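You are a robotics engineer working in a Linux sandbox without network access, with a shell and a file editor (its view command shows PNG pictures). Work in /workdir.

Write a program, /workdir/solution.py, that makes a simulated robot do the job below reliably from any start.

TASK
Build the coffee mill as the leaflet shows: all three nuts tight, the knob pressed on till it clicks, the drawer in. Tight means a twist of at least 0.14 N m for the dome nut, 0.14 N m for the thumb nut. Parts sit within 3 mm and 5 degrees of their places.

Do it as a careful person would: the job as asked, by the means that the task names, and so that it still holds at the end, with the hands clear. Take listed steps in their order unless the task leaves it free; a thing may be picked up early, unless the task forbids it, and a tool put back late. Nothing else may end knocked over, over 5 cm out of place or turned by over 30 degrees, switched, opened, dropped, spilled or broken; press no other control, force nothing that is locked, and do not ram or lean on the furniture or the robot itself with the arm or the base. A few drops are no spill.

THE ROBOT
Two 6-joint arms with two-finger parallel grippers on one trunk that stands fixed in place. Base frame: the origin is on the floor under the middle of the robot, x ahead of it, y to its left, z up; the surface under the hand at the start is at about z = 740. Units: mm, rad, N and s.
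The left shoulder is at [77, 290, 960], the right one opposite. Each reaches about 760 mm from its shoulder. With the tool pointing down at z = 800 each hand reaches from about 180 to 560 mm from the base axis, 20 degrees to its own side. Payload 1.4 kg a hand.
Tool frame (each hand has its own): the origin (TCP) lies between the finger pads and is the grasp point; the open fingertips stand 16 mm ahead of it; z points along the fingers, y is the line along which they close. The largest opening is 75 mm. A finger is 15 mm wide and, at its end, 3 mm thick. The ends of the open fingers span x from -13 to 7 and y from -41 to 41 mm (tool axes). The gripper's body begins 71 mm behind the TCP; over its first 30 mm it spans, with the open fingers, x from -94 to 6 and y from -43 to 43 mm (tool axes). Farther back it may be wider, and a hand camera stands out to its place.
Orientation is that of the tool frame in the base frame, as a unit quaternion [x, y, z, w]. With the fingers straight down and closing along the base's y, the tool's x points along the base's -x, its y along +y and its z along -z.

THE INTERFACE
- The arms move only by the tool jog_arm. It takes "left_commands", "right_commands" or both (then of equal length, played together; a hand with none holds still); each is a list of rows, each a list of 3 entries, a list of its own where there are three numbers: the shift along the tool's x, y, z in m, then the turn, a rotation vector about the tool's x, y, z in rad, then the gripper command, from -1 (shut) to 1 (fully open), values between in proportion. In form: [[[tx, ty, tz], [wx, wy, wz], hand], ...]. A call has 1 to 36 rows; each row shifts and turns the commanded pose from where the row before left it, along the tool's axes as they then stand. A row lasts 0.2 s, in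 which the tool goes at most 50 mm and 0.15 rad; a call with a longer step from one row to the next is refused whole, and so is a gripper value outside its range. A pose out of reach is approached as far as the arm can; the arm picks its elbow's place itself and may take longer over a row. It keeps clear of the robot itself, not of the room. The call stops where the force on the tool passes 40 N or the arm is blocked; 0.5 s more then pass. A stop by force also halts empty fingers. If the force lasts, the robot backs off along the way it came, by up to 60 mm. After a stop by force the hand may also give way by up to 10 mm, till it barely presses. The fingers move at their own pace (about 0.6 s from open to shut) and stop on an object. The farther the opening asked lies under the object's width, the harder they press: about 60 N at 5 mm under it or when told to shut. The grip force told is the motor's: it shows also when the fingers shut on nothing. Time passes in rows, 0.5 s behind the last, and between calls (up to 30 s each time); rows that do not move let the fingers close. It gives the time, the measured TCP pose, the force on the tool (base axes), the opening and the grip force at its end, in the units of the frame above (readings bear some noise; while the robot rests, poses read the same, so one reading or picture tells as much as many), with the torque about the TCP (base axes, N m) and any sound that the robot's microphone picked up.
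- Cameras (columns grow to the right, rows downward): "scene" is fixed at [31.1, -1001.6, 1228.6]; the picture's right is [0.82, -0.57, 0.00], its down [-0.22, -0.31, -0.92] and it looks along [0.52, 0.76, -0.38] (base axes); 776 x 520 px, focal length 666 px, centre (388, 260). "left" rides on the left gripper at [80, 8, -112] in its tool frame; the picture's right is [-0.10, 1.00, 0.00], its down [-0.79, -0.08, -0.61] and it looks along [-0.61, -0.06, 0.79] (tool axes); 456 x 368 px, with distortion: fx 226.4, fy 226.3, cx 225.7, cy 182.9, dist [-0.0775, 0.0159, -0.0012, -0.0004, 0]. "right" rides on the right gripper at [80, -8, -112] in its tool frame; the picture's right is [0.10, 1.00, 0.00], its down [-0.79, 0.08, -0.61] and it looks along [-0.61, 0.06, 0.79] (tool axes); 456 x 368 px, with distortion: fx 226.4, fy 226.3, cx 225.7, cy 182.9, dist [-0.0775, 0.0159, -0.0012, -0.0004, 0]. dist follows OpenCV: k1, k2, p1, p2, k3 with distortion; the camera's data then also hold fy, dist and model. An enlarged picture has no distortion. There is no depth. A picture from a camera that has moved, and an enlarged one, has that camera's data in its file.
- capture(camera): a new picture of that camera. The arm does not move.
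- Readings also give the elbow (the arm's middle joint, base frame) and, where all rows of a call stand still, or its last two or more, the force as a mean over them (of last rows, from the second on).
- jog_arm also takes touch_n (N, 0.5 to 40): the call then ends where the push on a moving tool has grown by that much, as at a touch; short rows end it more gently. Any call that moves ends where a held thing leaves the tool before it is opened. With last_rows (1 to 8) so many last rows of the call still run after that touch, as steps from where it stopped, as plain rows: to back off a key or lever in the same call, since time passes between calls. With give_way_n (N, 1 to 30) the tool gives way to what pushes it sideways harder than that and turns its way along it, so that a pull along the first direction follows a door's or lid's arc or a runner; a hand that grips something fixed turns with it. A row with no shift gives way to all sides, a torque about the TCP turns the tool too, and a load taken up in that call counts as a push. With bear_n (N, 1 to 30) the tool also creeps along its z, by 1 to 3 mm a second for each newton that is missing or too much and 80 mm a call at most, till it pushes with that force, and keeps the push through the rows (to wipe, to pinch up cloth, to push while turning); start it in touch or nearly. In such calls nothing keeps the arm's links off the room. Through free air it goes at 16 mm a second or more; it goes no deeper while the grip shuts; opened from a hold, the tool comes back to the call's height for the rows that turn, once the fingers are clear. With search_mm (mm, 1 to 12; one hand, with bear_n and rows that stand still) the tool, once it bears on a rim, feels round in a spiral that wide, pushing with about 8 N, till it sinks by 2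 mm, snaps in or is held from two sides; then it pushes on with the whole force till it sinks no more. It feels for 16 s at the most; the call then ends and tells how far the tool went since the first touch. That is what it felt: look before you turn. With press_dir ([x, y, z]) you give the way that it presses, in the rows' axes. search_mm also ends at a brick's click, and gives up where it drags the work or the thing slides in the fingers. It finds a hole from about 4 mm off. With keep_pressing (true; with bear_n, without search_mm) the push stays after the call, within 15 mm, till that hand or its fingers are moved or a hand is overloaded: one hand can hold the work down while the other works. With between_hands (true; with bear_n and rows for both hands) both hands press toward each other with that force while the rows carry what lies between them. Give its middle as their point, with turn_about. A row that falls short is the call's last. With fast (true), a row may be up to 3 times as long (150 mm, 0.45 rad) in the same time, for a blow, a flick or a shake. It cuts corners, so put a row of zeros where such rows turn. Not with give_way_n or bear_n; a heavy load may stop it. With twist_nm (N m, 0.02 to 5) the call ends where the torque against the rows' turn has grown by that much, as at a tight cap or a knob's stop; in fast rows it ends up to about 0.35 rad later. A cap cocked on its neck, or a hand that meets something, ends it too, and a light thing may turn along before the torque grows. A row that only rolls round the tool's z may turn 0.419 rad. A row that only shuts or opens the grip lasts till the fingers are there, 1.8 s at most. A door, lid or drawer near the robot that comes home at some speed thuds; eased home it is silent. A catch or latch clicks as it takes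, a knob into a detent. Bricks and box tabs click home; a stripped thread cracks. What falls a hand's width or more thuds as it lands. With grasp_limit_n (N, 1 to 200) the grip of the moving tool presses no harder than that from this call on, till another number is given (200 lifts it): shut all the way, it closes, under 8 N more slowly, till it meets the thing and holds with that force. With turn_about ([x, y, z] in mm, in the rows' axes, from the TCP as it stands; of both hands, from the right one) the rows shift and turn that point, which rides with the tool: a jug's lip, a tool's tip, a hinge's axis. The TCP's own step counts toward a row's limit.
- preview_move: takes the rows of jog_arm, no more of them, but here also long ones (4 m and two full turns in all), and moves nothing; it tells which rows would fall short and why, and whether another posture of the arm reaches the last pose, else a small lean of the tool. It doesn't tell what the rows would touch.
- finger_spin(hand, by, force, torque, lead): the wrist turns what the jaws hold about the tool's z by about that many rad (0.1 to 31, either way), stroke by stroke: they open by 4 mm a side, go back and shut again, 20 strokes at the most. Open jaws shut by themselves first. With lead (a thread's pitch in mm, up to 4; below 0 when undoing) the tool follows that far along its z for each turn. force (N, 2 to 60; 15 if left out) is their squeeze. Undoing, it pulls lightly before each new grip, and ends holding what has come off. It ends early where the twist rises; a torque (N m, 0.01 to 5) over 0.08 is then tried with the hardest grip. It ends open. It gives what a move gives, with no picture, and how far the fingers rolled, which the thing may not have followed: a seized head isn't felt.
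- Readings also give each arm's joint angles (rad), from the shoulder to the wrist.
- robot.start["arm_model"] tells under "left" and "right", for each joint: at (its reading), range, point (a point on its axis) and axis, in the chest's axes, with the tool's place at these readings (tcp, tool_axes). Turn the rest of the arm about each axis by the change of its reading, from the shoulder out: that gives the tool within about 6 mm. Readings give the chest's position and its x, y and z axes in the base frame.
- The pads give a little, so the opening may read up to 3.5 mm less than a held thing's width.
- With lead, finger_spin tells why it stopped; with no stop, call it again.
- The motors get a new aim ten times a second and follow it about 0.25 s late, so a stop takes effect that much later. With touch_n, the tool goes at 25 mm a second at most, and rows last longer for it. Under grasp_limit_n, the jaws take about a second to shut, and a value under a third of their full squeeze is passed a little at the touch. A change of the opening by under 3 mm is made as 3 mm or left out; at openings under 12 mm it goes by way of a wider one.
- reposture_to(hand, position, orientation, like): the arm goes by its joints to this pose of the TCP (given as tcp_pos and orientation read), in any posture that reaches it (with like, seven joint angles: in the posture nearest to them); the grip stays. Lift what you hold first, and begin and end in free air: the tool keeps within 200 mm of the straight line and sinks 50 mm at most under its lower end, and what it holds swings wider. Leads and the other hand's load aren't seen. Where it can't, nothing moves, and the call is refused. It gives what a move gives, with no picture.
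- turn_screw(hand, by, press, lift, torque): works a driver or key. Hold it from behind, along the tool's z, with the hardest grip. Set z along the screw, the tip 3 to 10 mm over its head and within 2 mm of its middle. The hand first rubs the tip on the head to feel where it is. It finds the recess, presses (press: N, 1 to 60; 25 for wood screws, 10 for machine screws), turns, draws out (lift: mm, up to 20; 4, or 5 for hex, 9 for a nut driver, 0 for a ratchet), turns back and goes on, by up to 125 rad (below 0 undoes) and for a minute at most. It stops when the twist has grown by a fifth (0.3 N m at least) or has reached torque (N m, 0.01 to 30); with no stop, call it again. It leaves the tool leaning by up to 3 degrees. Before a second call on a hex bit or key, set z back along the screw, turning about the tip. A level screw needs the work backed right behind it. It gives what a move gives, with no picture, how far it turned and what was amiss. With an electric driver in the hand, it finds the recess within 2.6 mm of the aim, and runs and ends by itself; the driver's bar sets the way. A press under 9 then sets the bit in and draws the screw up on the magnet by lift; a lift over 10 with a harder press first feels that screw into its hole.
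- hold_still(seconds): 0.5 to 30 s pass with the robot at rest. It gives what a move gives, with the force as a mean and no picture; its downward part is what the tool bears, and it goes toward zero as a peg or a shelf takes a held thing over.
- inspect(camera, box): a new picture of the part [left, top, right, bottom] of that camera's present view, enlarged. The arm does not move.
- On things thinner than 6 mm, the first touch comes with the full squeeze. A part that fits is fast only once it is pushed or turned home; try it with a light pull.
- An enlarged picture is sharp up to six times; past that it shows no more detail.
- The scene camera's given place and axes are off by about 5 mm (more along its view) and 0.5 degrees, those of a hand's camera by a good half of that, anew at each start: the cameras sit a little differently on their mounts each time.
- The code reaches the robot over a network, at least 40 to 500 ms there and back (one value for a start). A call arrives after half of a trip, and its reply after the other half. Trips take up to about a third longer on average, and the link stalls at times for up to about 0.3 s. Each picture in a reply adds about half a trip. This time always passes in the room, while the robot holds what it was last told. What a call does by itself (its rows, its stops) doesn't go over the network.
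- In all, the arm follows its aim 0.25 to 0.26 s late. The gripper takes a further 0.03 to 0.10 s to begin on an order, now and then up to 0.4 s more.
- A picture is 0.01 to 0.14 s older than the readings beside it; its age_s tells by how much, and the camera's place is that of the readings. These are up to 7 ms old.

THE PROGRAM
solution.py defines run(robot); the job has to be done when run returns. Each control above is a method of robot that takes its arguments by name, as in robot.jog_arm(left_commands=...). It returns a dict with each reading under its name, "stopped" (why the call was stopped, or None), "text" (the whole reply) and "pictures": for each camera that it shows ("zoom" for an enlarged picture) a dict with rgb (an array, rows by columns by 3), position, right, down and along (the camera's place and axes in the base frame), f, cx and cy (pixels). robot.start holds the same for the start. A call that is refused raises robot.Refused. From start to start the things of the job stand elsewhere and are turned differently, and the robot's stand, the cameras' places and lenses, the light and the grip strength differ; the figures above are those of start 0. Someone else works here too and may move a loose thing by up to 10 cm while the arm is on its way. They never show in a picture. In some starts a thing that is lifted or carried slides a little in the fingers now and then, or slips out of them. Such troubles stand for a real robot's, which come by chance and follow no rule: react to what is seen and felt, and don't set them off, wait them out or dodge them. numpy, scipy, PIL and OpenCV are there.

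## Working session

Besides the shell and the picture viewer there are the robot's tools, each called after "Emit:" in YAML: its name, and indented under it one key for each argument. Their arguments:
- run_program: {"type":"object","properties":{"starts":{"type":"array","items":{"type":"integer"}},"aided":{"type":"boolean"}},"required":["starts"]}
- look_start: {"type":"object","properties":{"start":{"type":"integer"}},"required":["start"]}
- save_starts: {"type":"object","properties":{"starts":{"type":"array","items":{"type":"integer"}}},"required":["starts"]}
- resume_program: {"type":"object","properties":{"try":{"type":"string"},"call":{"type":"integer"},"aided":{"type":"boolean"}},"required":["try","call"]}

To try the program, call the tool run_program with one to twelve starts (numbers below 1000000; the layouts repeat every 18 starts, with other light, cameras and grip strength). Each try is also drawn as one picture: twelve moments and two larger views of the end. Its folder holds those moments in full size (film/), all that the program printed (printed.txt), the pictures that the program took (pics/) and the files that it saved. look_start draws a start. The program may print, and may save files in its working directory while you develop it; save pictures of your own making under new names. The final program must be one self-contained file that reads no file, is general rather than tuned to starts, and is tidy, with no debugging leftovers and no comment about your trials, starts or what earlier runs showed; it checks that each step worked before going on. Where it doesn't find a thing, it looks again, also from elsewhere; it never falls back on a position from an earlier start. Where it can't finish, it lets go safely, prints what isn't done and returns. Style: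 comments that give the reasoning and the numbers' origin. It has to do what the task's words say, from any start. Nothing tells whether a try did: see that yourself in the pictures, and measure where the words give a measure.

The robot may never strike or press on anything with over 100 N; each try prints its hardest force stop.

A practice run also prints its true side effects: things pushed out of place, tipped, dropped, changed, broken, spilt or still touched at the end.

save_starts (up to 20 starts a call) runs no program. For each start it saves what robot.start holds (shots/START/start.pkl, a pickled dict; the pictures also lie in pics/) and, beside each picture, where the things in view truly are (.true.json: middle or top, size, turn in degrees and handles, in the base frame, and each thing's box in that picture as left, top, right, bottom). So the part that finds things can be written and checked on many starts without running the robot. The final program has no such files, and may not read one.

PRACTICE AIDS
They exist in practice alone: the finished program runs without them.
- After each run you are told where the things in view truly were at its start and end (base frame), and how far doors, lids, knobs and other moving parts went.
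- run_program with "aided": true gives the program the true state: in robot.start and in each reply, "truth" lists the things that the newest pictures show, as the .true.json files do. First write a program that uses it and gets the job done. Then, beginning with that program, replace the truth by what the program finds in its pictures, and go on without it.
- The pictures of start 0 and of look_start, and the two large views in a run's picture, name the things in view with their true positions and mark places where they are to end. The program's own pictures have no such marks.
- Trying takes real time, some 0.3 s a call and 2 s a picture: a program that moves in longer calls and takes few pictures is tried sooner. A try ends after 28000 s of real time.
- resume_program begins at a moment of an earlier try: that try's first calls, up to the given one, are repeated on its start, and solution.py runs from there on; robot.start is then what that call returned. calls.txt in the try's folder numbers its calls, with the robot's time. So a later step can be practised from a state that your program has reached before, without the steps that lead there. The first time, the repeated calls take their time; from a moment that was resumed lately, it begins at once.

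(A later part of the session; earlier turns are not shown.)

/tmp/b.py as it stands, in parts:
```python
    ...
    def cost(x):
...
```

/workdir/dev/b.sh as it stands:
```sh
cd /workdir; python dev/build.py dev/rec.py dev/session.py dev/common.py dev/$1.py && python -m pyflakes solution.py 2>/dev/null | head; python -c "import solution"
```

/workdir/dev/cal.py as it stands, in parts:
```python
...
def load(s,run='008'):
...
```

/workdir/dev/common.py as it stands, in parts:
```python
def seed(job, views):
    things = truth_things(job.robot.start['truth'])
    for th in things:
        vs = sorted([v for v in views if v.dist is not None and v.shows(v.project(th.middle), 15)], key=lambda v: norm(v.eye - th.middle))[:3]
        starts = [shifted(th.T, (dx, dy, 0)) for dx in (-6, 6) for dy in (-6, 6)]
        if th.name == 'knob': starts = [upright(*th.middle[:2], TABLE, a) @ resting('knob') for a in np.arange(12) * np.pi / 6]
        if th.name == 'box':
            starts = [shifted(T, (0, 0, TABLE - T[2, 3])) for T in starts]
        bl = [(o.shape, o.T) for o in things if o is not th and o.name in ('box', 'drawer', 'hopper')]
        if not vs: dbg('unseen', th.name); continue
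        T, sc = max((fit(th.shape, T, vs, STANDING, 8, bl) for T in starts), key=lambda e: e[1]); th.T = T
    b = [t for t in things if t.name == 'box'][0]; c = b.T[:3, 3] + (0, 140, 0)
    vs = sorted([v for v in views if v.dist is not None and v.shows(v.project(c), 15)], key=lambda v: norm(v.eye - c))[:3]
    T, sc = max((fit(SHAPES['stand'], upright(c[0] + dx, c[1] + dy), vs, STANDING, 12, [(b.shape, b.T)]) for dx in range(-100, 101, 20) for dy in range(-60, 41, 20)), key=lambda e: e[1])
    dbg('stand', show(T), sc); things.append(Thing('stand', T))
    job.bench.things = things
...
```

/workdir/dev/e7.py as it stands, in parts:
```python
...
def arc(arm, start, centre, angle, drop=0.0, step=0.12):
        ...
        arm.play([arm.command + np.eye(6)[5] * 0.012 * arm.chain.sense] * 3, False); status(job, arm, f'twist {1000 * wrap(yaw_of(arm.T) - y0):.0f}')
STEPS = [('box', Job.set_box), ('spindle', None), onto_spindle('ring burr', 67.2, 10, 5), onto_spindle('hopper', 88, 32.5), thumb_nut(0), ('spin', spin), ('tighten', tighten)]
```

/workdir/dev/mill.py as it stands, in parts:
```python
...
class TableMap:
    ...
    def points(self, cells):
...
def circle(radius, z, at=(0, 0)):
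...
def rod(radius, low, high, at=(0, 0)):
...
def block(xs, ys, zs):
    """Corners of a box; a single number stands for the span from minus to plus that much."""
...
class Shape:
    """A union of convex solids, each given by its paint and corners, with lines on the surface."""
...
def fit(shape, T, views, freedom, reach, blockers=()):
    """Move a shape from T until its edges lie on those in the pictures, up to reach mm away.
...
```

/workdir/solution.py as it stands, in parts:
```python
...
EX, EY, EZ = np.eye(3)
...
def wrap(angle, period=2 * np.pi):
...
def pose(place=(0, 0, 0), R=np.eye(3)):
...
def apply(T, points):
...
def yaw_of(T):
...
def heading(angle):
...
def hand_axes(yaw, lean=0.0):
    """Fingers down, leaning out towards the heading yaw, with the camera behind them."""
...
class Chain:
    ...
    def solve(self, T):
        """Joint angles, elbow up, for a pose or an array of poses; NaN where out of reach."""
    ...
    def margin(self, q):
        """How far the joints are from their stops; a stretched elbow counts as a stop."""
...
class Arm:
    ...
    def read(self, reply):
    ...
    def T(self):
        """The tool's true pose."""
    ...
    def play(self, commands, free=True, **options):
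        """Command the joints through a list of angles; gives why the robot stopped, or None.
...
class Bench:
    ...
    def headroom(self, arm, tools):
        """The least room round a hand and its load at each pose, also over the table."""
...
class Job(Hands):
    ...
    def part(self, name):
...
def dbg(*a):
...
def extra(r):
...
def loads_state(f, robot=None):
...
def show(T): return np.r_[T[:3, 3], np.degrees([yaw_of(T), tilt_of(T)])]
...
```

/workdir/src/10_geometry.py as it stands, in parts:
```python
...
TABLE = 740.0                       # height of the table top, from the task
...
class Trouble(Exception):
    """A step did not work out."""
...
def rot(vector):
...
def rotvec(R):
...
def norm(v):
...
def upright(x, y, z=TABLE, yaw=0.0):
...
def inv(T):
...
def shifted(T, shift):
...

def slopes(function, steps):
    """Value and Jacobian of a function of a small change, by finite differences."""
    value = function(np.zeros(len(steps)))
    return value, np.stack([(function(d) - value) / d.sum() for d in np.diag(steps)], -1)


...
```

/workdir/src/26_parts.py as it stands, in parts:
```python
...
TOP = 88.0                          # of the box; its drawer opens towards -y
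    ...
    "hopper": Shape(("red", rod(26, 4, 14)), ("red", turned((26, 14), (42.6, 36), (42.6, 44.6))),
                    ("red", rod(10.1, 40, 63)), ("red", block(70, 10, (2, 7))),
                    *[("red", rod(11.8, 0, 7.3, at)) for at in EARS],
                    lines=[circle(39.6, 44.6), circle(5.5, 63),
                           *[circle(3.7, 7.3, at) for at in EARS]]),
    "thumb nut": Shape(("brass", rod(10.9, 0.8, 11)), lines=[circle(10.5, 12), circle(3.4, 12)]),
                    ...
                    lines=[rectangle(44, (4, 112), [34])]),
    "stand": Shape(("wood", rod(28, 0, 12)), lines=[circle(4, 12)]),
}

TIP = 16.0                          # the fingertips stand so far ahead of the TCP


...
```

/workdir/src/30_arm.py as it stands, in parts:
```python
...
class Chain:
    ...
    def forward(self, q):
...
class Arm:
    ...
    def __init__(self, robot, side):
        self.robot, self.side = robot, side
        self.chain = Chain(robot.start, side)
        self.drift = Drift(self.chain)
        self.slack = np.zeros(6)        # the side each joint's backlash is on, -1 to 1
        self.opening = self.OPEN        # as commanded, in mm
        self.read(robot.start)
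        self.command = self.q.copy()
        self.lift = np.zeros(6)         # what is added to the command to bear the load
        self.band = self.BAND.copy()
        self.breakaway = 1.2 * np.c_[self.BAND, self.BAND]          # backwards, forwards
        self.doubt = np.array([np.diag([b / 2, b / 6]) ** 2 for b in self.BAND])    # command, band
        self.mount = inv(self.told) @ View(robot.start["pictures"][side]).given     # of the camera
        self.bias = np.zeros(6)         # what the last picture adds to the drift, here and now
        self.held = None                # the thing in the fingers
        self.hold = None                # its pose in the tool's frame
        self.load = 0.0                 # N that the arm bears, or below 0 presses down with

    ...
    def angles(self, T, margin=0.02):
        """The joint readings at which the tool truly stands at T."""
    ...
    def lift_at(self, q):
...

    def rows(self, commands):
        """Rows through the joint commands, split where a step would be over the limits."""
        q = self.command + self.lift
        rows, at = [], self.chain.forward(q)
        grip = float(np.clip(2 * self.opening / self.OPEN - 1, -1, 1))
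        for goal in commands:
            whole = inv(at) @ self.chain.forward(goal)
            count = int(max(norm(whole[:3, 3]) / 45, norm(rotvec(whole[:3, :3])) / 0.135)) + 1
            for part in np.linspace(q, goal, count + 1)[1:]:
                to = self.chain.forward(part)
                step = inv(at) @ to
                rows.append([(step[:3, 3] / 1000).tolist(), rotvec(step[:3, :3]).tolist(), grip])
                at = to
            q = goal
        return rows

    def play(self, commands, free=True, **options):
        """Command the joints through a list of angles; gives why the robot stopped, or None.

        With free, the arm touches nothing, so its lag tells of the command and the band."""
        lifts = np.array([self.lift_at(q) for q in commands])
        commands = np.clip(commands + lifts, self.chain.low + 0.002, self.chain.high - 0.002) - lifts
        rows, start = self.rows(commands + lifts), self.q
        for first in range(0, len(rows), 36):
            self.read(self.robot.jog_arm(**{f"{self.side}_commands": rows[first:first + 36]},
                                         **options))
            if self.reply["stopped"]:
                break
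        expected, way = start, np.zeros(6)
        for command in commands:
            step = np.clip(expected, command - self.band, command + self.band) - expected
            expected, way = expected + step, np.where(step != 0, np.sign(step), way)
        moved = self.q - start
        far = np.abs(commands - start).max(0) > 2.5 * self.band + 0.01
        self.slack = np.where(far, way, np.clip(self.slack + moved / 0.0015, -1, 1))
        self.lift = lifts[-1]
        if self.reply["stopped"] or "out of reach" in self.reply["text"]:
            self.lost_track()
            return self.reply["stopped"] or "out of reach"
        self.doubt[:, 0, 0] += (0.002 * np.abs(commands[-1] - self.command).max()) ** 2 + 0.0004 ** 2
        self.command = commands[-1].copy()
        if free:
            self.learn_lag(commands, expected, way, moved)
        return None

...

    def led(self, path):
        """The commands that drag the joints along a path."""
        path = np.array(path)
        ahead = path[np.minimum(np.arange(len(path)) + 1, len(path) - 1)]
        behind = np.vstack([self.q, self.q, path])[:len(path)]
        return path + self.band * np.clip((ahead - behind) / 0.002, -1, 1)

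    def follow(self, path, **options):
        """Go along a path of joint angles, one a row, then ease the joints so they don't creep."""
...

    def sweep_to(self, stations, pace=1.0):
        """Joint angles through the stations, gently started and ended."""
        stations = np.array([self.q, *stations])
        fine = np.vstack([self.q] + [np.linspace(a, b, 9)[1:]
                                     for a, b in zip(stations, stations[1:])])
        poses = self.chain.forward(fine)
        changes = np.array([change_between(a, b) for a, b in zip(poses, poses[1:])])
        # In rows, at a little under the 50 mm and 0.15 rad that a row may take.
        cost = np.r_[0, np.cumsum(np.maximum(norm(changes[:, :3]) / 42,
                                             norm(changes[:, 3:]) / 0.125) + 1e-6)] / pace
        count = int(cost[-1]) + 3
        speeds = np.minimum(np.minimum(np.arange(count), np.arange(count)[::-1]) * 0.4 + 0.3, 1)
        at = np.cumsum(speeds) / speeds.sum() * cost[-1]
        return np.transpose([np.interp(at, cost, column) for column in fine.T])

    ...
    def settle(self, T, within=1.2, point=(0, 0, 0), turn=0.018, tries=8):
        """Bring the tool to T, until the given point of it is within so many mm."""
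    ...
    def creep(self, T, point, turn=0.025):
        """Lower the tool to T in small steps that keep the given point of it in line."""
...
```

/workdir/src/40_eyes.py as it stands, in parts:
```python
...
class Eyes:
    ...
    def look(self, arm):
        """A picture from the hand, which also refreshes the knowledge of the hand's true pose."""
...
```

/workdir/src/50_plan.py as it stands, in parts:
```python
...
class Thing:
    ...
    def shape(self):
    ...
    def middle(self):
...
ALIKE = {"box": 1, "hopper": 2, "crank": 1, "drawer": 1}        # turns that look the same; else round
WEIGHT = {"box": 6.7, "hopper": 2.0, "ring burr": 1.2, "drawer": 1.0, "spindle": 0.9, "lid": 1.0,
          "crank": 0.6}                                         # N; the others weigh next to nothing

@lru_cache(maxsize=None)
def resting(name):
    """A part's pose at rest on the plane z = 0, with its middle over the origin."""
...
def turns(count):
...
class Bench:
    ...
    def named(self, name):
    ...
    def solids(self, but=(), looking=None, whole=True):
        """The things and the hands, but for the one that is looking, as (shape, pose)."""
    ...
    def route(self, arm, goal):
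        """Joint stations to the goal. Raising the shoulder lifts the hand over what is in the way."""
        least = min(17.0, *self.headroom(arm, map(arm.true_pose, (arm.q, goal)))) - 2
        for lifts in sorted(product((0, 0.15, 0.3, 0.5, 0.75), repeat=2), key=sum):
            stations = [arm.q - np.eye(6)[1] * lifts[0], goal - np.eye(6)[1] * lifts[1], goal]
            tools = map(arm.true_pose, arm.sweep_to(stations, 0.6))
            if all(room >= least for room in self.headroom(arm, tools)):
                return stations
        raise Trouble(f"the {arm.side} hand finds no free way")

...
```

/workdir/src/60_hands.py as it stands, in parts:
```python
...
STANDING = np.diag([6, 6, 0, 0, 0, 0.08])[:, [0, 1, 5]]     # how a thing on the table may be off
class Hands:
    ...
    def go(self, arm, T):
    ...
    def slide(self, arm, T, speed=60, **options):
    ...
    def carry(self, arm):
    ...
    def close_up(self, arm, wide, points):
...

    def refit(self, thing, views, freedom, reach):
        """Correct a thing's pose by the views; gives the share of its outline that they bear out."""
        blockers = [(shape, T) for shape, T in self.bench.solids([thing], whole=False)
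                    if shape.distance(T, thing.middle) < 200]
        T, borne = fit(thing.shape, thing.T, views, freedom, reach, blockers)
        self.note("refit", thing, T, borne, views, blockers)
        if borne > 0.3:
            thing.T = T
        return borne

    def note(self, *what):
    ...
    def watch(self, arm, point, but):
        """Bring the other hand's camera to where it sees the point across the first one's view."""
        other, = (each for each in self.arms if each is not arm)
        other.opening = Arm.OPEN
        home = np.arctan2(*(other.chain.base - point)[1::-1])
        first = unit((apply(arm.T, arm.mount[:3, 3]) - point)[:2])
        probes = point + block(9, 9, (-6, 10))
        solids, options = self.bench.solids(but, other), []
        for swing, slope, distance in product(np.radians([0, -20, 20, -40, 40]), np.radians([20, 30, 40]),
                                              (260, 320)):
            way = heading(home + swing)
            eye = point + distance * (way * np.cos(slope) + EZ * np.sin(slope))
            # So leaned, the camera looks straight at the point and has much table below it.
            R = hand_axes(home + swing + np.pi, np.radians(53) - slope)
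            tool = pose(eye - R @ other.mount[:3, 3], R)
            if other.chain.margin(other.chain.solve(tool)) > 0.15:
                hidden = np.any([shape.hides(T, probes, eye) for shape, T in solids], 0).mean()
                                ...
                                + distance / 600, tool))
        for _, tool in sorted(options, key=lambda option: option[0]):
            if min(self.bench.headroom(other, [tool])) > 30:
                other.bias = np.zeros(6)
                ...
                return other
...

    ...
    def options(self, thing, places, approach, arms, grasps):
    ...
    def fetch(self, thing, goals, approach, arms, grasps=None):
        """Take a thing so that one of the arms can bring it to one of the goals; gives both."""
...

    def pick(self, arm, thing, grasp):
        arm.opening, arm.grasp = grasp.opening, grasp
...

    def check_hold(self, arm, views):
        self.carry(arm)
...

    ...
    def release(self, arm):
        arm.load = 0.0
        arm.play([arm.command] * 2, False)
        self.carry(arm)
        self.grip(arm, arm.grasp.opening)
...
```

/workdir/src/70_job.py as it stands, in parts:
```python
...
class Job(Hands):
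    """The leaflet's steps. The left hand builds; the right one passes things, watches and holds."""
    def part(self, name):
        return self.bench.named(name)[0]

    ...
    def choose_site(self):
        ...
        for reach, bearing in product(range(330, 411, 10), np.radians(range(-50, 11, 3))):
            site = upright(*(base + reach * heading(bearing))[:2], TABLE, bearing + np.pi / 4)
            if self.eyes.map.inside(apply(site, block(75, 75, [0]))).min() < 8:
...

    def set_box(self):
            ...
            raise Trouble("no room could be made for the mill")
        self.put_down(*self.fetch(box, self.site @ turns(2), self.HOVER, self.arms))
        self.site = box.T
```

```bash
cd /workdir && cat runs/020_start7/out.txt | cut -c1-260
```

```text
resumed from /workdir/runs/019_start7/ck_0283_hopper.pkl
span [ -17.91 -162.91]
[284 412s] plan thumb nut 4 1 direct (np.float64(1.26), 'left', 0, array([421.75, 299.71, 740.08,   0.42,   0.02]), '->', array([303.17,  30.73, 844.  , -17.91,   0.  ])) cpu 1
[288 422s] refit thumb nut 0.86 [-0.26 -0.42  0.   -0.    0.   -1.26] at [421.49 299.29 740.08  -0.85   0.02] snap 1
[292 428s] at left [-0.63  0.11 -0.18 -0.31  0.05  0.07] F [ 0.8 -0.1  1.2] w 38.3 
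[293 430s] shut left [-0.59  0.27 -0.12 -0.17  0.02  0.07] F [0.2 0.3 1.9] w 18.4 
[294 432s] lifted left [-3.66  0.6  -4.39 -0.21  0.86  0.14] F [ 0.8  0.2 -1.1] w 18.4 
[296 437s] located [True]
[297 437s] refit box 0.48 [2.06 0.49 0.   0.   0.   0.03] at [ 349.7    94.16  740.   -170.22    0.  ] snap 2
[297 437s] hover held [ 62.05  53.94 130.47 151.61   0.58] F [-0.7  0.  -0.3] M [ 0.01  0.07 -0.01] w 18.4 
q [0.74 0.59 1.45 1.2  1.49 0.45]
[302 443s] located [True]
[303 443s] refit thumb nut 0.84 [ 0.9  -0.28 -1.51 -0.44 -0.99  0.02] at [306.72  31.52 849.65 -17.74   1.4 ] snap 3
[303 443s] checked held [ 53.01  54.43 109.65 152.47   1.4 ] F [ 0.1 -0.8 -0.3] M [0.02 0.01 0.02] w 18.4 
[303 443s] refit stud 0.0 [0. 0. 0. 0. 0. 0.] at [ 305.26   31.19  740.   -170.22    0.  ] snap 4
stud [54.5 54.5  0.   0.   0. ]
[306 446s] settled held [ 54.19  54.75 105.69 152.36   0.28] F [ 0.  -1.1  0.1] M [0.01 0.02 0.01] w 18.4 
[309 449s] crept True held [ 54.82  53.69 103.33 152.29   0.26] F [ 1.3 -0.4  1.1] M [0.   0.01 0.03] w 18.4 
== checkpoint offer nut 0: call 310 t=450.2 cpu=3
[312 457s] stroke 0 lag [  3.32   2.66 -10.41  15.23   5.6   -3.67] held [ 55.89  53.76 100.87   7.72   0.81] F [ 1.2 -2.   2.2] M [-0.03  0.02  0.06] w 18.4 
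   back [-3.53  2.03 -4.    0.47  0.78 -0.22]
[316 466s] located [True]
[317 466s] refit thumb nut 0.83 [-0.3  -0.03  0.49  0.    0.    0.  ] at [304.51  31.9  841.35 -17.91   0.  ] snap 5
   nut [ 55.12  53.68 101.35 152.31   0.  ]
[321 477s] stroke 1 lag [  0.34   8.59 -12.2   11.94   5.84 -10.49] held [ 56.77  53.53 100.75   7.95   0.66] F [ 0.1 -1.9  4.2] M [-0.06 -0.02  0.03] w 18.9 
   back [-0.18  0.96 -0.97  0.12  0.02  0.03]
[327 497s] stroke 2 lag [ -0.26   6.8  -10.98  13.34   1.25  -9.95] held [ 56.07  53.78 100.08   7.83   0.55] F [ 1.1 -2.   1.9] M [0.01 0.07 0.05] w 18.9 
   back [-0.16  0.8  -0.21  0.12  0.06 -0.1 ]
[333 514s] stroke 3 lag [  0.94   4.34  -3.94   4.06   2.97 -10.6 ] held [ 55.92  53.65 100.07   7.97   0.33] F [ 0.8 -1.4  0.3] M [-0.08 -0.06  0.  ] w 18.9 
   back [-0.44 -0.04 -0.47  0.08 -0.11 -0.23]
[337 522s] located [True]
[338 522s] refit thumb nut 0.84 [-0.14 -0.07  0.26  0.    0.    0.  ] at [304.36  31.83 840.34 -17.91   0.  ] snap 6
   nut [ 55.28  53.72 100.34 152.31   0.  ]
[341 533s] stroke 4 lag [  0.67   4.51  -6.52   8.51  -2.88 -12.84] held [ 54.92  53.41 100.09   8.16   0.37] F [ 1.5 -1.4  1.4] M [-0.02 -0.03  0.03] w 19.4 
   back [-0.44  0.45  0.26  0.09 -0.08  0.08]
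[347 552s] stroke 5 lag [ 1.61  2.83 -2.1   3.24 -1.98 -8.56] held [ 54.85  53.09 100.05   7.91   0.16] F [ 0.6 -0.9  0.9] M [-0.08 -0.03  0.04] w 20.0 
   back [ 0.79 -0.39 -0.48  0.18 -0.16  0.13]
[353 570s] stroke 6 lag [ 4.91  3.81 -3.25  3.59  3.99 -5.65] held [54.43 53.14 99.99  7.86  0.39] F [ 1.4 -1.   0.9] M [-0.09  0.02  0.06] w 20.0 
   back [ 0.99  0.29 -0.26 -0.04 -0.04  0.01]
[357 578s] located [True]
[358 578s] refit thumb nut 0.84 [-0.02  0.08 -0.78  0.    0.    0.  ] at [304.34  31.9  839.1  -17.91   0.  ] snap 7
   nut [ 55.28  53.64  99.1  152.31   0.  ]
[361 589s] stroke 7 lag [ -1.11   2.18  -3.37   5.67  -2.23 -12.3 ] held [55.68 53.51 98.73  7.97  0.21] F [ 1.1 -0.7 -0.5] M [-0.08  0.03  0.06] w 19.7 
   back [-0.91 -0.    0.73  0.14 -0.15 -0.13]
[367 609s] stroke 8 lag [ 4.11  2.39 -0.86  1.44  5.46 -4.23] held [55.23 53.44 98.61  7.82  0.44] F [ 0.8 -1.3 -0.1] M [-0.01 -0.03  0.05] w 18.9 
   back [ 0.06  0.05  1.72  0.04 -0.06 -0.05]
[373 628s] stroke 9 lag [ 3.81  4.32 -4.42  3.17 11.19  1.08] held [56.34 53.62 98.14  7.5   0.7 ] F [ 0.5 -0.7  0.6] M [-0.05  0.01  0.05] w 18.9 
   back [ 0.72 -0.15  0.88 -0.18 -0.13 -0.19]
[377 636s] located [True]
[378 636s] refit thumb nut 0.84 [-0.12  0.04  0.18  0.    0.    0.  ] at [304.22  31.94 838.26 -17.91   0.  ] snap 8
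   nut [ 55.4   53.59  98.26 152.31   0.  ]
[381 648s] stroke 10 lag [-0.09  4.44 -5.82  7.02  2.54 -3.04] held [55.9  53.9  97.91  7.57  0.36] F [ 2.2 -2.8  0.5] M [-0.03  0.06  0.06] w 18.9 
   back [ 0.33 -0.41 -0.04  0.16 -0.08  0.1 ]
[387 666s] stroke 11 lag [ 2.7   5.32 -6.71  9.76  2.71 -6.35] held [55.28 53.6  97.54  7.79  0.51] F [ 1.4 -1.9  0.6] M [0.02 0.01 0.1 ] w 18.9 
   back [-0.63  0.04 -0.14  0.12 -0.02  0.09]
[393 684s] stroke 12 lag [ 1.35  5.64 -6.25  7.99  6.51 -6.78] held [55.94 54.2  97.36  7.8   0.64] F [ 0.3 -1.8  1.7] M [-0.01  0.06  0.07] w 18.9 
   back [ 0.3  -0.86 -0.48  0.08 -0.1  -0.25]
[397 692s] located [True]
[398 692s] refit thumb nut 0.82 [ 0.   -0.    0.23  0.    0.    0.  ] at [304.22  31.94 837.55 -17.91   0.  ] snap 9
   nut [ 55.39  53.59  97.55 152.31   0.  ]
[401 702s] stroke 13 lag [ 2.22  1.3  -0.18  3.81  2.37 -9.87] held [54.82 54.07 97.45  8.02  0.4 ] F [ 2.1 -1.  -0.7] M [-0.1  -0.01  0.06] w 18.9 
   back [ 0.17  0.01  1.04  0.03 -0.15  0.03]
[407 720s] stroke 14 lag [  2.73   1.66  -2.34   8.91  -3.77 -11.72] held [53.74 53.59 97.07  8.16  0.44] F [ 0.7 -2.7 -0.3] M [-0.01  0.06  0.04] w 18.9 
   back [ 0.16  0.22  1.62  0.11 -0.09  0.04]
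[413 740s] stroke 15 lag [  0.35   5.78  -9.93  15.11  -3.24 -10.63] held [54.68 53.77 96.47  7.98  0.62] F [ 0.8 -1.9  0.4] M [0.01 0.02 0.09] w 18.9 
   back [-0.31 -0.08  0.44  0.08 -0.14  0.  ]
[417 748s] located [True]
[418 748s] refit thumb nut 0.81 [-0.79  0.29  0.75  0.    0.    0.  ] at [303.43  32.22 837.22 -17.91   0.  ] snap 10
   nut [ 56.13  53.17  97.22 152.31   0.  ]
[421 754s] stroke 16 lag [  124.8   -230.58   364.34  -132.99    -0.13 -2018.8 ] held [ 55.16  54.68  97.27 130.18   0.16] F [ 1.8 -0.7  0.8] M [ 0.03  0.02 -0.11] w 18.9 stopped in row 6 (left hand): the torque grew by the amount asked; the commanded pose is 
== checkpoint spin: call 422 t=755.0 cpu=7
[423 756s] gripped held [ 55.05  54.46  97.35 130.98   0.25] F [ 0.   1.4 -0.3] M [-0.05  0.11 -0.06] w 18.1 
[424 757s] twist -1 held [ 54.86  54.63  97.27 130.94   0.26] F [ 1.   0.2 -0.3] M [-0.01  0.09 -0.04] w 18.1 
[425 759s] twist -1 held [ 54.85  54.63  97.27 130.91   0.25] F [-0.6 -0.7  0. ] M [-0.06 -0.02 -0.01] w 18.1 
[426 760s] twist -2 held [ 54.9   54.59  97.27 130.86   0.25] F [ 0.6  0.  -0.4] M [0.02 0.06 0.06] w 18.1 
[427 761s] twist -3 held [ 54.99  54.6   97.27 130.81   0.25] F [0.1 0.1 0.5] M [0.01 0.   0.09] w 18.1 
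[428 762s] twist -5 held [ 54.89  54.53  97.28 130.68   0.25] F [-1.2  0.1 -0.9] M [ 0.04 -0.03  0.15] w 18.1 
[429 763s] twist -11 held [ 54.87  54.37  97.36 130.35   0.16] F [-1.9 -1.3  0.2] M [ 0.15 -0.24  0.25] w 18.1 
[430 765s] twist -18 held [ 54.84  54.39  97.28 129.97   0.17] F [-2.3 -1.4  0.6] M [ 0.22 -0.15  0.18] w 18.1 
[431 766s] twist -27 held [ 54.64  54.25  97.3  129.45   0.17] F [-1.9 -1.4  0.3] M [ 0.21 -0.28  0.26] w 18.1 
[432 767s] twist -37 held [ 54.43  54.11  97.32 128.87   0.17] F [-2.2 -1.1 -0.3] M [ 0.15 -0.23  0.26] w 18.1 
[433 768s] twist -48 held [ 54.31  54.13  97.34 128.21   0.26] F [-1.  -2.1 -0.6] M [ 0.18 -0.27  0.2 ] w 18.1 
[434 769s] twist -59 held [ 54.27  54.08  97.34 127.59   0.34] F [-1.1 -1.3  0.1] M [ 0.21 -0.29  0.23] w 18.1 
[435 771s] twist -69 held [ 54.04  53.97  97.37 127.     0.38] F [-1.1 -1.9 -0.5] M [ 0.21 -0.21  0.24] w 18.1 
[436 772s] twist -84 held [ 54.01  53.88  97.38 126.18   0.51] F [-2.1 -1.8 -0.3] M [ 0.27 -0.34  0.26] w 18.1 
[437 773s] twist -93 held [ 53.89  53.87  97.4  125.67   0.52] F [-1.6 -1.8 -0.6] M [ 0.2  -0.2   0.26] w 18.1 
== checkpoint tighten: call 438 t=774.1 cpu=7
```

```bash
cd /workdir && python - <<'EOF'
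s=open('/workdir/dev/e7.py').read()
s=s.replace("STEPS = [","""def tighten2(job):
    arm = job.left; y0 = yaw_of(arm.T); start = arm.T; q0 = arm.q.copy()
    for k in range(1, 26):
        q = arc(arm, start, job.centre, -0.05 * k)[-1]
        c = q + arm.band * np.sign(q - q0); q0 = q
        arm.play([c] * 3, False); dbg(k, f'{np.degrees(wrap(yaw_of(arm.T) - y0)):.1f}', (arm.command - arm.q) * 1000, arm.force, arm.torque, show(arm.T @ arm.hold)[:3], arm.width, extra(arm.reply))
STEPS = [""").replace("('tighten', tighten)]","('tighten', tighten), ('t2', tighten2)]")
open('/workdir/dev/e7.py','w').write(s)
EOF
sh dev/b.sh e7
cat > dev/t1.py <<'EOF'
import sys; sys.path.insert(0,'/workdir')
from solution import *
job,n,t=loads_state(sys.argv[1], None)
box=job.part('box'); other=job.right
point=apply(box.T,(54.5,54.5,119)); home=np.arctan2(*(other.chain.base - point)[1::-1])
for distance in (260,320):
    for slope in (20,30,40):
      row=[]
      for swing in (-40,-20,0,20,40):
        way=heading(home+np.radians(swing)); s=np.radians(slope)
        eye=point+distance*(way*np.cos(s)+EZ*np.sin(s)); R_=hand_axes(home+np.radians(swing)+np.pi,np.radians(53)-s)
        tool=pose(eye-R_@other.mount[:3,3],R_)
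        row.append((other.chain.margin(other.chain.solve(tool)),min(job.bench.headroom(other,[tool]))))
      print(distance,slope,np.array(row).T.ravel())
EOF
python dev/t1.py runs/020_start7/ck_0310_offer_nut_0.pkl
```

```text
260 20 [  0.85   0.6    0.5    0.56   0.78 -17.17  -7.29   4.2   17.37   8.66]
260 30 [  0.67   0.82   0.76   0.81   0.69 -14.86  -6.75  -5.71   6.62 -12.99]
260 40 [  0.48   0.56   0.6    0.57   0.5   -8.67 -12.66  -9.04 -18.34 -29.  ]
320 20 [ 0.67  0.54  0.41  0.5   0.69 16.84 28.88 37.29 31.94 15.48]
320 30 [ 0.51  0.66  0.7   0.66  0.52 14.83 19.32 14.16 16.24  8.73]
320 40 [ 0.33  0.42  0.45  0.42  0.34 10.53  8.74  8.1  15.39  6.42]
```

Emit:
resume_program:
  try: "020_start7"
  call: 438
  aided: true

```text
start 7: the program ran to its end; ended at 806 s after 26 calls; force stops 0; side effects: cm nut0 is still touched; picture: runs/021_start7/film.png
truly, at the start (base frame, mm): mill box middle [542.0, 114.0, 792.0], turned -156.0 degrees; burr spindle middle [321.0, 416.0, 749.0], turned 124.0 degrees; ring burr middle [317.0, 269.0, 756.0], turned 11.0 degrees; mill hopper middle [566.0, 450.0, 771.0], turned 81.0 degrees; hopper lid middle [363.0, 526.0, 748.0], turned 166.0 degrees; spacer sleeve middle [488.0, 302.0, 746.0], turned 36.0 degrees; grind setting ring middle [374.0, -39.0, 744.0], turned 65.0 degrees; mill crank middle [412.0, -155.0, 752.0], turned 141.0 degrees; grounds drawer middle [569.0, -87.0, 760.0], turned -93.0 degrees; thumb nut middle [382.0, 119.0, 746.0], turned 59.0 degrees; thumb nut middle [337.0, 132.0, 746.0], turned 69.0 degrees; dome nut middle [302.0, -209.0, 749.0], turned 65.0 degrees; crank knob middle [389.0, -268.0, 753.0], turned 171.0 degrees
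truly, at the end (base frame, mm): mill box middle [348.0, 92.0, 792.0], turned -170.0 degrees; burr spindle middle [348.0, 92.0, 858.0], turned 117.0 degrees; ring burr middle [349.0, 92.0, 824.0], turned -124.0 degrees; mill hopper middle [348.0, 91.0, 860.0], turned 55.0 degrees; hopper lid middle [363.0, 526.0, 748.0], turned 166.0 degrees; spacer sleeve middle [488.0, 302.0, 746.0], turned 36.0 degrees; grind setting ring middle [374.0, -39.0, 744.0], turned 65.0 degrees; mill crank middle [412.0, -155.0, 752.0], turned 141.0 degrees; grounds drawer middle [569.0, -87.0, 760.0], turned -93.0 degrees; thumb nut middle [304.0, 30.0, 842.0], turned -5.0 degrees; thumb nut middle [420.0, 386.0, 746.0], turned 119.0 degrees; dome nut middle [302.0, -209.0, 749.0], turned 65.0 degrees; crank knob middle [389.0, -268.0, 753.0], turned 171.0 degrees
```

```bash
cd /workdir && cat runs/021_start7/out.txt | cut -c1-260
```

```text
resumed from /workdir/runs/020_start7/ck_0438_tighten.pkl
1 -0.7 [  5.2   21.34 -17.07  10.25  -8.64 -54.46] [-3.1  2.5 -0.5] [ 0.02 -0.17  0.07] [302.96  30.38 837.3 ] 18.1 
2 -1.9 [  8.65  22.73 -18.37  11.05  -8.32 -81.07] [-2.1  2.3  0.1] [ 0.18 -0.15  0.28] [302.9   30.4  837.34] 18.1 
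3 -4.5 [ 10.76 -22.74  17.53  11.8   12.45 -82.92] [ 2.1 -3.7  0.8] [0.08 0.03 0.36] [303.35  31.56 837.54] 18.1 
4 -7.1 [ 10.81 -22.68  17.45  12.64  12.09 -87.7 ] [ 3.1 -1.4 -0.3] [0.01 0.11 0.36] [303.27  31.53 837.62] 18.1 
5 -9.7 [ 10.61 -22.88  18.52 -13.42  12.59 -91.93] [ 2.8 -3.3 -0.6] [ 0.06 -0.02  0.37] [303.97  30.21 837.54] 18.1 
6 -12.0 [ 12.46 -23.04  19.39 -14.58  -7.19 -99.92] [ 2.3 -3.3  0.4] [ 0.14 -0.13  0.4 ] [303.48  30.02 837.67] 18.1 
7 -14.5 [  13.12  -24.72   22.12  -16.72   -8.16 -106.77] [ 2.5 -3.   0.4] [ 0.08 -0.19  0.52] [303.39  30.01 837.71] 18.1 
8 -17.3 [  12.02  -25.46   23.27  -16.63   10.14 -108.25] [ 1.1 -1.2 -0.9] [ 0.   -0.06  0.53] [303.82  30.24 837.73] 18.4 
9 -19.8 [  12.19  -27.51   26.77  -19.08   10.82 -115.44] [ 1.1 -2.5  0.8] [ 0.05 -0.13  0.56] [303.63  29.99 837.79] 18.4 
10 -22.6 [  12.2   -26.08   24.5   -15.51   10.97 -116.62] [ 2.4 -3.3  0.3] [0.1  0.05 0.66] [303.6   29.83 837.72] 18.4 
11 -25.1 [  12.87  -27.39   26.64  -17.15   11.02 -121.64] [ 2.2 -2.8  0.3] [ 0.05 -0.09  0.64] [303.5   29.91 837.75] 18.4 
12 -27.4 [  13.15  -30.25   31.24  -20.29    9.84 -131.02] [ 1.9 -1.   0.9] [ 0.01 -0.1   0.75] [303.45  29.82 837.81] 18.4 
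13 -30.2 [  13.43  -27.39   26.5   -14.27    9.67 -132.05] [ 1.6 -1.9  0.2] [ 0.06 -0.05  0.75] [303.53  29.83 837.66] 18.6 
14 -33.1 [  11.31  -30.11   30.49  -16.71    6.49 -132.9 ] [ 2.4 -2.5  0.5] [ 0.07 -0.01  0.71] [303.49  29.51 837.67] 18.6 
15 -36.1 [  10.72  -34.27   36.95  -21.36    5.92 -132.66] [ 0.3 -3.6  0.7] [ 0.04 -0.14  0.66] [303.61  29.21 837.69] 18.9 
16 -39.4 [  11.81  -25.13   23.56   -9.46    8.68 -122.9 ] [-0.3 -0.2  0.9] [ 0.05 -0.14  0.65] [303.66  29.73 837.78] 19.2 
17 -42.8 [  12.46  -26.58   25.78  -12.54   -9.06 -113.92] [ 1.5 -2.3  0.3] [ 0.08 -0.19  0.55] [302.99  29.38 837.66] 19.2 
18 -46.2 [  11.06  -27.34   26.86  -13.37   10.43 -105.14] [ 2.5 -2.7  0.7] [ 0.04 -0.07  0.54] [303.53  29.58 837.76] 19.4 
19 -49.1 [  10.14  -28.55   29.08  -15.93    9.34 -105.81] [ 1.5 -2.7  0.9] [ 0.03 -0.06  0.48] [303.39  29.72 837.93] 19.4 
20 -52.6 [  7.46 -31.44  32.81 -18.85   7.5  -97.67] [ 0.8 -2.6  1.1] [-0.02 -0.09  0.38] [303.33  29.21 837.83] 19.4 
21 -56.0 [  6.15 -31.15  32.05 -19.42   5.7  -89.64] [ 1.2 -2.4  0. ] [0.04 0.   0.34] [303.3   29.41 837.87] 19.4 
22 -59.1 [  6.01 -33.21  34.1  -22.18   5.77 -85.13] [ 0.8 -1.5  0.7] [ 0.02 -0.2   0.27] [303.23  29.63 837.66] 19.2 
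23 -62.6 [  5.81 -26.95  24.23 -13.78   6.14 -74.02] [ 1.  -1.3 -0.1] [-0.03 -0.11  0.19] [303.26  29.86 837.57] 19.2 
24 -65.9 [  4.23 -31.72  30.03 -19.17   6.36 -67.48] [ 0.7 -1.3  1.3] [-0.01 -0.1   0.1 ] [303.05  29.37 837.24] 18.9 
25 -69.7 [  0.7  -36.46  35.92 -26.29   3.66 -55.07] [ 0.8 -1.2  1.1] [-0.06 -0.19 -0.11] [302.73  28.9  837.09] 18.4 
== checkpoint t2: call 464 t=805.7 cpu=2
```

```bash
cd /workdir
python - <<'EOF'
import pickle,numpy as np
np.set_printoptions(precision=1,suppress=True,linewidth=200)
for run,ns in (('013_start15',(113,114,115,116)),('013_start7',(90,))):
  log=pickle.load(open(f'/workdir/runs/{run}/log.pkl','rb'))
  for n,name,k,r in log:
    if n in ns and name=='jog_arm':
        rows=k['left_commands']; print(n,len(rows),r['left_tcp_pos'],r['left_wrist_force'],r['left_wrist_torque'],r['stopped'])
        if n in (114,90): print(np.array([np.r_[np.array(x[0])*1000,np.array(x[1])*1000] for x in rows]).T)
EOF
```

```text
113 3 [678.8, 99.8, 838.9] [3.4, -0.7, 1.5] [0.17, 0.29, 0.06] None
114 9 [669.9, 105.3, 850.2] [-0.4, 0.8, -4.9] [0.21, -0.09, -0.03] stopped in row 9 (left hand): the arm was blocked; the commanded pose is now the measured one
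[[-34.2 -34.7 -35.2  -8.5  -8.4  -8.3   0.    0.   15.4]
 [ -3.6  -4.1  -4.5  -0.1  -0.5  -0.7   0.    0.    1.1]
 [-11.2 -10.7 -10.3  -5.5  -5.5  -5.6   0.    0.    7. ]
 [ 14.9  15.4  15.9   0.2   0.   -0.3   0.    0.   -5.1]
 [-77.  -76.9 -76.9   0.1  -0.   -0.2   0.    0.   22.9]
 [-24.8 -24.6 -24.4   0.5  -0.   -0.5   0.    0.    4.9]]
115 20 [444.0, 212.2, 859.7] [2.6, -0.5, -7.1] [0.2, -0.28, 0.01] None
90 8 [520.6, 162.9, 863.2] [0.0, -0.4, -8.0] [0.3, 0.17, 0.02] None
[[-10.6 -10.2  -1.5  -1.3  -1.4   0.    0.    4.3]
 [ -9.4  -9.7  -0.5  -0.5  -0.4   0.    0.    3. ]
 [-25.  -25.2  -9.9  -9.9  -9.9   0.    0.   11.4]
 [ 50.   50.2  -0.   -0.1  -0.    0.    0.  -16.1]
 [-34.7 -34.6  -0.1  -0.1   0.1   0.    0.   19.2]
 [ -8.2  -7.3  -0.7   0.4   0.7   0.    0.    3.3]]
```

```bash
cd /workdir && python - <<'EOF'
s=open('/workdir/src/26_parts.py').read()
s=s.replace('''    "stand": Shape(("wood", rod(28, 0, 12)), lines=[circle(4, 12)]),
''','''    "stand": Shape(("wood", rod(28, 0, 12)), lines=[circle(4, 12)]),
    # Details of the box and of the spindle that are measured by themselves.
    "stud": Shape(("steel", rod(2.9, 96.5, 104))),
    "square": Shape(("steel", block(3.55, 3.55, (120.6, 128.5)))),
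''')
s=s.replace('("red", rod(10.1, 40, 63)), ("red", block(70, 10, (2, 7))),','("red", rod(10.1, 32.5, 63)), ("red", block(70, 10, (2, 7))),')
s=s.replace("rod(11.8, 0, 7.3, at)","rod(11.8, 0, 8, at)").replace("circle(3.7, 7.3, at)","circle(3.7, 8, at)")
open('/workdir/src/26_parts.py','w').write(s)

s=open('/workdir/src/50_plan.py').read()
i=s.index('WEIGHT = {'); j=s.index('@lru_cache',i)
s=s[:i]+'''WEIGHT = {"box": 7.5, "hopper": 2.5, "ring burr": 1.4, "spindle": 0.9, "lid": 1.0, "drawer": 0.8,
          "crank": 0.6, "setting ring": 0.45, "thumb nut": 0.3, "dome nut": 0.35}   # N, as the arm feels them


'''+s[j:]
s=s.replace("least = min(17.0, *self.headroom","least = min(17 + 2 * arm.load, *self.headroom")
open('/workdir/src/50_plan.py','w').write(s)

s=open('/workdir/src/30_arm.py').read()
i=s.index('    def rows(self'); j=s.index('        expected, way = start, np.zeros(6)')
s=s[:i]+'''    def rows(self, commands, pace):
        """Rows through the joint commands, split where a step would be over the limits."""
        q = self.command + self.lift
        rows, at = [], self.chain.forward(q)
        grip = float(np.clip(2 * self.opening / self.OPEN - 1, -1, 1))
        for goal in commands:
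            whole = inv(at) @ self.chain.forward(goal)
            count = int(max(norm(whole[:3, 3]) / 45, norm(rotvec(whole[:3, :3])) / 0.135) / pace) + 1
            for part in np.linspace(q, goal, count + 1)[1:]:
                to = self.chain.forward(part)
                step = inv(at) @ to
                rows.append([(step[:3, 3] / 1000).tolist(), rotvec(step[:3, :3]).tolist(), grip])
                at = to
            q = goal
        return rows

    def play(self, commands, free=True, **options):
        """Command the joints through a list of angles; gives why the robot stopped, or None.

        With free, the arm touches nothing, so its lag tells of the command and the band."""
        lifts = np.array([self.lift_at(q) for q in commands])
        commands = np.clip(commands + lifts, self.chain.low + 0.002, self.chain.high - 0.002) - lifts
        rows, start = self.rows(commands + lifts, 3 if options.get("fast") else 1), self.q
        for first in range(0, len(rows), 36):
            self.read(self.robot.jog_arm(**{f"{self.side}_commands": rows[first:first + 36]},
                                         **options))
            if self.reply["stopped"]:
                break
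'''+s[j:]
s=s.replace('''        self.command = self.q.copy()
        self.doubt[:, 0, 0] = (1.5 * self.BAND) ** 2''','''        self.command, self.lift = self.q.copy(), np.zeros(6)
        self.doubt[:, 0, 0] = (1.5 * self.BAND) ** 2''')
s=s.replace('''    def led(self, path):''','''    def bear(self, load):
        """Take up a weight, or below 0 press down, by degrees: at once it would count as blocked."""
        for self.load in np.linspace(self.load, load, int(abs(load - self.load) / 3) + 2)[1:]:
            stopped = self.play([self.command], False)
        return stopped

    def led(self, path):''')
s=s.replace('''    def sweep_to(self''','''    def arc_to(self, start, centre, angle, step, lead=0.0):
        """Joint angles for turning from the pose start about a vertical axis, as on a thread."""
        parts = gently(int(abs(angle) / step) + 3)
        return [self.angles(pose(centre + EZ * lead * angle * part / (2 * np.pi), rot(EZ * angle * part))
                            @ shifted(start, -centre), 0.0) for part in parts]

    def sweep_to(self''')
s=s.replace('''        count = int(cost[-1]) + 3
        speeds = np.minimum(np.minimum(np.arange(count), np.arange(count)[::-1]) * 0.4 + 0.3, 1)
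        at = np.cumsum(speeds) / speeds.sum() * cost[-1]
''','''        at = gently(int(cost[-1]) + 3) * cost[-1]
''')
open('/workdir/src/30_arm.py','w').write(s)
s=open('/workdir/src/10_geometry.py').read()
s=s.replace('''def slopes(''','''def gently(count):
    """The parts of a way that so many steps reach, with a gentle start and end."""
    speeds = np.minimum(np.minimum(np.arange(count), np.arange(count)[::-1]) * 0.4 + 0.3, 1)
    return np.cumsum(speeds) / speeds.sum()


def slopes(''')
open('/workdir/src/10_geometry.py','w').write(s)

s=open('/workdir/src/60_hands.py').read()
s=s.replace('''    def refit(self, thing, views, freedom, reach):
        """Correct a thing's pose by the views; gives the share of its outline that they bear out."""
        blockers = [(shape, T) for shape, T in self.bench.solids([thing], whole=False)''','''    def refit(self, thing, views, freedom, reach, part_of=None):
        """Correct a thing's pose by the views; gives the share of its outline that they bear out."""
        blockers = [(shape, T) for shape, T in self.bench.solids([thing, part_of], whole=False)''')
s=s.replace("(260, 320)):","(270, 330, 390)):").replace("headroom(other, [tool])) > 30","headroom(other, [tool])) > 25")
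i=s.index('    def pick(self'); j=s.index('    def check_hold')
s=s[:i]+'''    def take(self, arm, thing, grasp, freedom=STANDING):
        """Close the fingers on a thing; gives whether they hold it as meant."""
        arm.opening, arm.grasp = grasp.opening, grasp
        self.go(arm, shifted(thing.T @ grasp.T, self.HOVER))
        view = self.close_up(arm, self.eyes.look(arm), apply(thing.T, thing.shape.knots))
        if self.refit(thing, [view], freedom, 5) < 0.3:
            raise Trouble(f"the {thing.name} is not where it was")
        tool = thing.T @ grasp.T
        self.slide(arm, shifted(tool, 14 * EZ))
        arm.settle(shifted(tool, 14 * EZ), 3)
        self.slide(arm, tool, 25)
        arm.settle(tool, 1.3, (0, 0, TIP))
        self.grip(arm, 0)
        self.note("shut", arm, tool)
        if abs(arm.width + 1.8 - grasp.width) > 3:
            self.grip(arm, grasp.opening)
            self.slide(arm, shifted(arm.T, self.HOVER))
            return False
        # The fingers have pushed it to their middle.
        across = arm.T[:3, 1]
        thing.T = shifted(thing.T, across * (across @ (arm.T - tool)[:3, 3]))
        arm.held, arm.hold = thing, inv(arm.T) @ thing.T
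        arm.load_point = apply(arm.hold, thing.shape.middle)
        return True

    def pick(self, arm, thing, grasp):
        if not self.take(arm, thing, grasp):
            return False
        above = shifted(arm.T, self.HOVER)
        arm.bear(WEIGHT.get(thing.name, 0.1))
        self.note("borne", arm, above)
        self.slide(arm, above, free=False)
        self.note("lifted", arm, above)
        arm.settle(above, 7, turn=0.06, tries=3)
        return True

'''+s[j:]
s=s.replace('''        arm.load = 0.0
        arm.play([arm.command] * 2, False)
''','''        arm.bear(0)
''')
open('/workdir/src/60_hands.py','w').write(s)

s=open('/workdir/src/70_job.py').read()
s=s.replace('''        return self.bench.named(name)[0]''','''        return min(self.bench.named(name), key=lambda thing: thing.seat is not None)''')
s=s.replace("bearing + np.pi / 4)","bearing - 3 * np.pi / 4)")
s=s.replace("self.site @ turns(2), self.HOVER","self.site[None], self.HOVER")
open('/workdir/src/70_job.py','w').write(s)
EOF
cat > src/72_mill.py <<'EOF'

    # Measuring the mill

    def two_views(self, watcher, points):
        """Enlarged pictures of the points from the left hand and from the watching one."""
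        wides = [(arm, self.eyes.look(arm)) for arm in (self.left, watcher) if arm]
        self.note("located", [wide.located for _, wide in wides])
        self.carry(self.left)
        return [self.close_up(arm, wide, points) for arm, wide in wides if wide.located or arm is self.left]

    def find_mill(self, watcher):
        box = self.part("box")
        self.refit(box, self.two_views(watcher, apply(box.T, box.shape.knots)), STANDING, 6)
        for thing in self.bench.things:
            if thing.seat is not None:
                thing.T = box.T @ thing.seat

    def fitted(self, thing):
        thing.seat = inv(self.part("box").T) @ thing.T

    def spindle_tip(self, views=()):
        """The spindle's pin stays in its bearing, but it may lean."""
        spindle = self.part("spindle")
        if views:
            self.refit(spindle, views, np.eye(6)[:, 3:5] * 0.02, 5)
            self.fitted(spindle)
        return apply(spindle.T, (0, 0, SPINDLE_TOP - SEATS["spindle"]))

    # Fitting a part

    def bring(self, thing, seats, rise, grasps=None):
        """Fetch a part and hold it a little more than rise over one of its seats on the box.

        Gives its goal there, and the hand that watches."""
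        box, arm = self.part("box"), self.left
        _, goal = self.fetch(thing, box.T @ seats, (rise + 8) * EZ, [arm], grasps)
        seat = inv(box.T) @ goal
        self.go(arm, self.over(goal, rise + 12))
        watcher = self.watch(arm, goal[:3, 3] + rise * EZ, [thing])
        self.find_mill(watcher)
        return box.T @ seat, watcher

    def over(self, goal, rise):
        """The left tool's pose that has the held part so high over the goal."""
        return shifted(goal, rise * EZ) @ inv(self.left.hold)

    def measure(self, watcher, *points):
        """See how the part sits in the fingers; gives the views, which also show the points."""
        arm = self.left
        views = self.two_views(watcher, np.vstack([apply(arm.held.T, arm.held.shape.knots), *points]))
        self.check_hold(arm, views)
        return views

    def enter(self, goal, rise, depth, mouth=0.0, turn=0.02):
        """Lower the held part through a narrow place, which it meets so high over the goal."""
        arm = self.left
        point = apply(arm.hold, (0, 0, mouth))
        self.slide(arm, self.over(goal, rise + 5), 40, free=False)
        self.eyes.look(arm)
        arm.settle(self.over(goal, rise + 2.5), 0.7, point, turn)
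        self.note("before", arm, self.over(goal, rise))
        inside = self.over(goal, rise - depth)
        for radius in (2, 3.5, None):
            if arm.creep(inside, point, 1.3 * turn):
                self.carry(arm)
                self.note("inside", arm, inside)
                return
            self.note("stuck", arm, inside)
            if radius:
                self.wiggle(shifted(inside, (arm.T - inside)[2, 3] * EZ), radius)
        self.carry(arm)
        raise Trouble(f"the {arm.held.name} does not go in")

    def wiggle(self, tool, radius):
        """Feel for the hole in a small circle, pressing lightly."""
        arm, weight = self.left, self.left.load
        arm.bear(weight - 2.5)
        arm.follow([arm.angles(shifted(tool, radius * heading(angle) * (angle < 7)), 0.0)
                    for angle in np.arange(0, 8, 0.7)], free=False)
        arm.bear(weight)

    def set_home(self, goal, watcher, rise):
        """Press the held part onto its seat, leave it there, and see that it sits right."""
        arm, thing = self.left, self.left.held
        self.slide(arm, self.over(goal, 0), 30, free=False)
        arm.bear(-4)
        self.note("pressed", arm, self.over(goal, 0))
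        self.measure(watcher)
        self.note("seat", inv(goal) @ thing.T)
        if abs(thing.T[2, 3] - goal[2, 3]) > 2:
            raise Trouble(f"the {thing.name} does not reach its seat")
        self.leave(goal, watcher, rise)

    def leave(self, goal, watcher, rise):
        arm, thing = self.left, self.left.held
        self.release(arm)
        self.slide(arm, shifted(arm.T, (rise + 8) * EZ))
        views = self.two_views(watcher, apply(thing.T, thing.shape.knots))
        self.refit(thing, views, np.diag([1, 1, 2, 0.02, 0.02, 0.02]), 4)
        self.note("left", inv(goal) @ thing.T, inv(self.part("box").T) @ thing.T)
        self.fitted(thing)
        return views

    def set_spindle(self):
        clear = TOP - SEATS["spindle"] + 5
        goal, watcher = self.bring(self.part("spindle"), seats_of("spindle"), clear)
        self.measure(watcher)
        self.enter(goal, 7, 5)          # the pin is 7 mm long
        self.set_home(goal, watcher, clear + 12)

    def over_spindle(self, name, seats, grasps=None):
        """Bring a part over the spindle's tip; gives its goal, that goal in line with the tip, and the watcher."""
        clear = SPINDLE_TOP - SEATS[name]
        goal, watcher = self.bring(self.part(name), seats, clear, grasps)
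        tip = self.spindle_tip(self.measure(watcher, self.spindle_tip() - 25 * EZ))
        return goal, shifted(goal, (tip - goal[:3, 3]) * [1, 1, 0]), watcher

    def set_burr(self):
        goal, in_line, watcher = self.over_spindle("ring burr", seats_of("ring burr"))
        clear = SPINDLE_TOP - SEATS["ring burr"]
        self.slide(self.left, self.over(in_line, clear + 5))
        self.slide(self.left, self.over(in_line, clear - 35))
        self.enter(goal, TOP - SEATS["ring burr"], 5)
        self.set_home(goal, watcher, clear)

    def set_hopper(self):
        goal, in_line, watcher = self.over_spindle("hopper", seats_of("hopper", 2, np.pi / 4))
        clear = SPINDLE_TOP - SEATS["hopper"]
        self.enter(in_line, clear - BOSS, SHOULDERS, BOSS)
        self.enter(goal, STUD_TOP - TOP, 4, turn=0.007)
        self.set_home(goal, watcher, clear)

    def slip_on(self, name):
        goal, in_line, watcher = self.over_spindle(name, seats_of(name))
        clear = SPINDLE_TOP - SEATS[name]
        self.enter(in_line, clear, SHOULDERS)
        self.set_home(goal, watcher, clear)
EOF
cat > src/68_seats.py <<'EOF'


# ---------------------------------------------------------------------------------------------
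# The finished mill: heights over the table
# ---------------------------------------------------------------------------------------------

SEATS = {"spindle": 50.5, "ring burr": 67.2, "hopper": TOP, "thumb nut": 96.0, "lid": 132.6,
         "sleeve": 151.0, "setting ring": 163.0, "crank": 171.0, "dome nut": 179.0, "knob": 179.0}
SPINDLE_TOP = 185.0
STUD_TOP = 104.0
SHOULDERS = 16.0                    # under its tip the spindle steps out twice within so many mm
BOSS = 32.5                         # where the hopper's bore begins, over its foot


def seats_of(name, count=24, yaw=0.0):
    return pose(SEATS[name] * EZ, rot(EZ * yaw)) @ turns(count)
EOF
cat > dev/e8.py <<'EOF'
from functools import partial
STEPS = [('box', Job.set_box), ('spindle', Job.set_spindle), ('burr', Job.set_burr), ('hopper', Job.set_hopper)] + [(n, partial(Job.slip_on, name=n)) for n in ('lid', 'sleeve', 'setting ring')]
EOF
python - <<'EOF'
s=open('/workdir/dev/common.py').read()
s=s.replace("        T, sc = max((fit(th.shape, T, vs, STANDING, 8, bl) for T in starts)","        if th.name != 'knob': starts = [upright(*apply(T, th.shape.middle)[:2], TABLE, yaw_of(T)) @ resting(th.name) for T in starts]\n        T, sc = max((fit(th.shape, T, vs, STANDING, 8, bl) for T in starts)")
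open('/workdir/dev/common.py','w').write(s)
EOF
sh dev/b.sh e8
```

```text
(no output)
```

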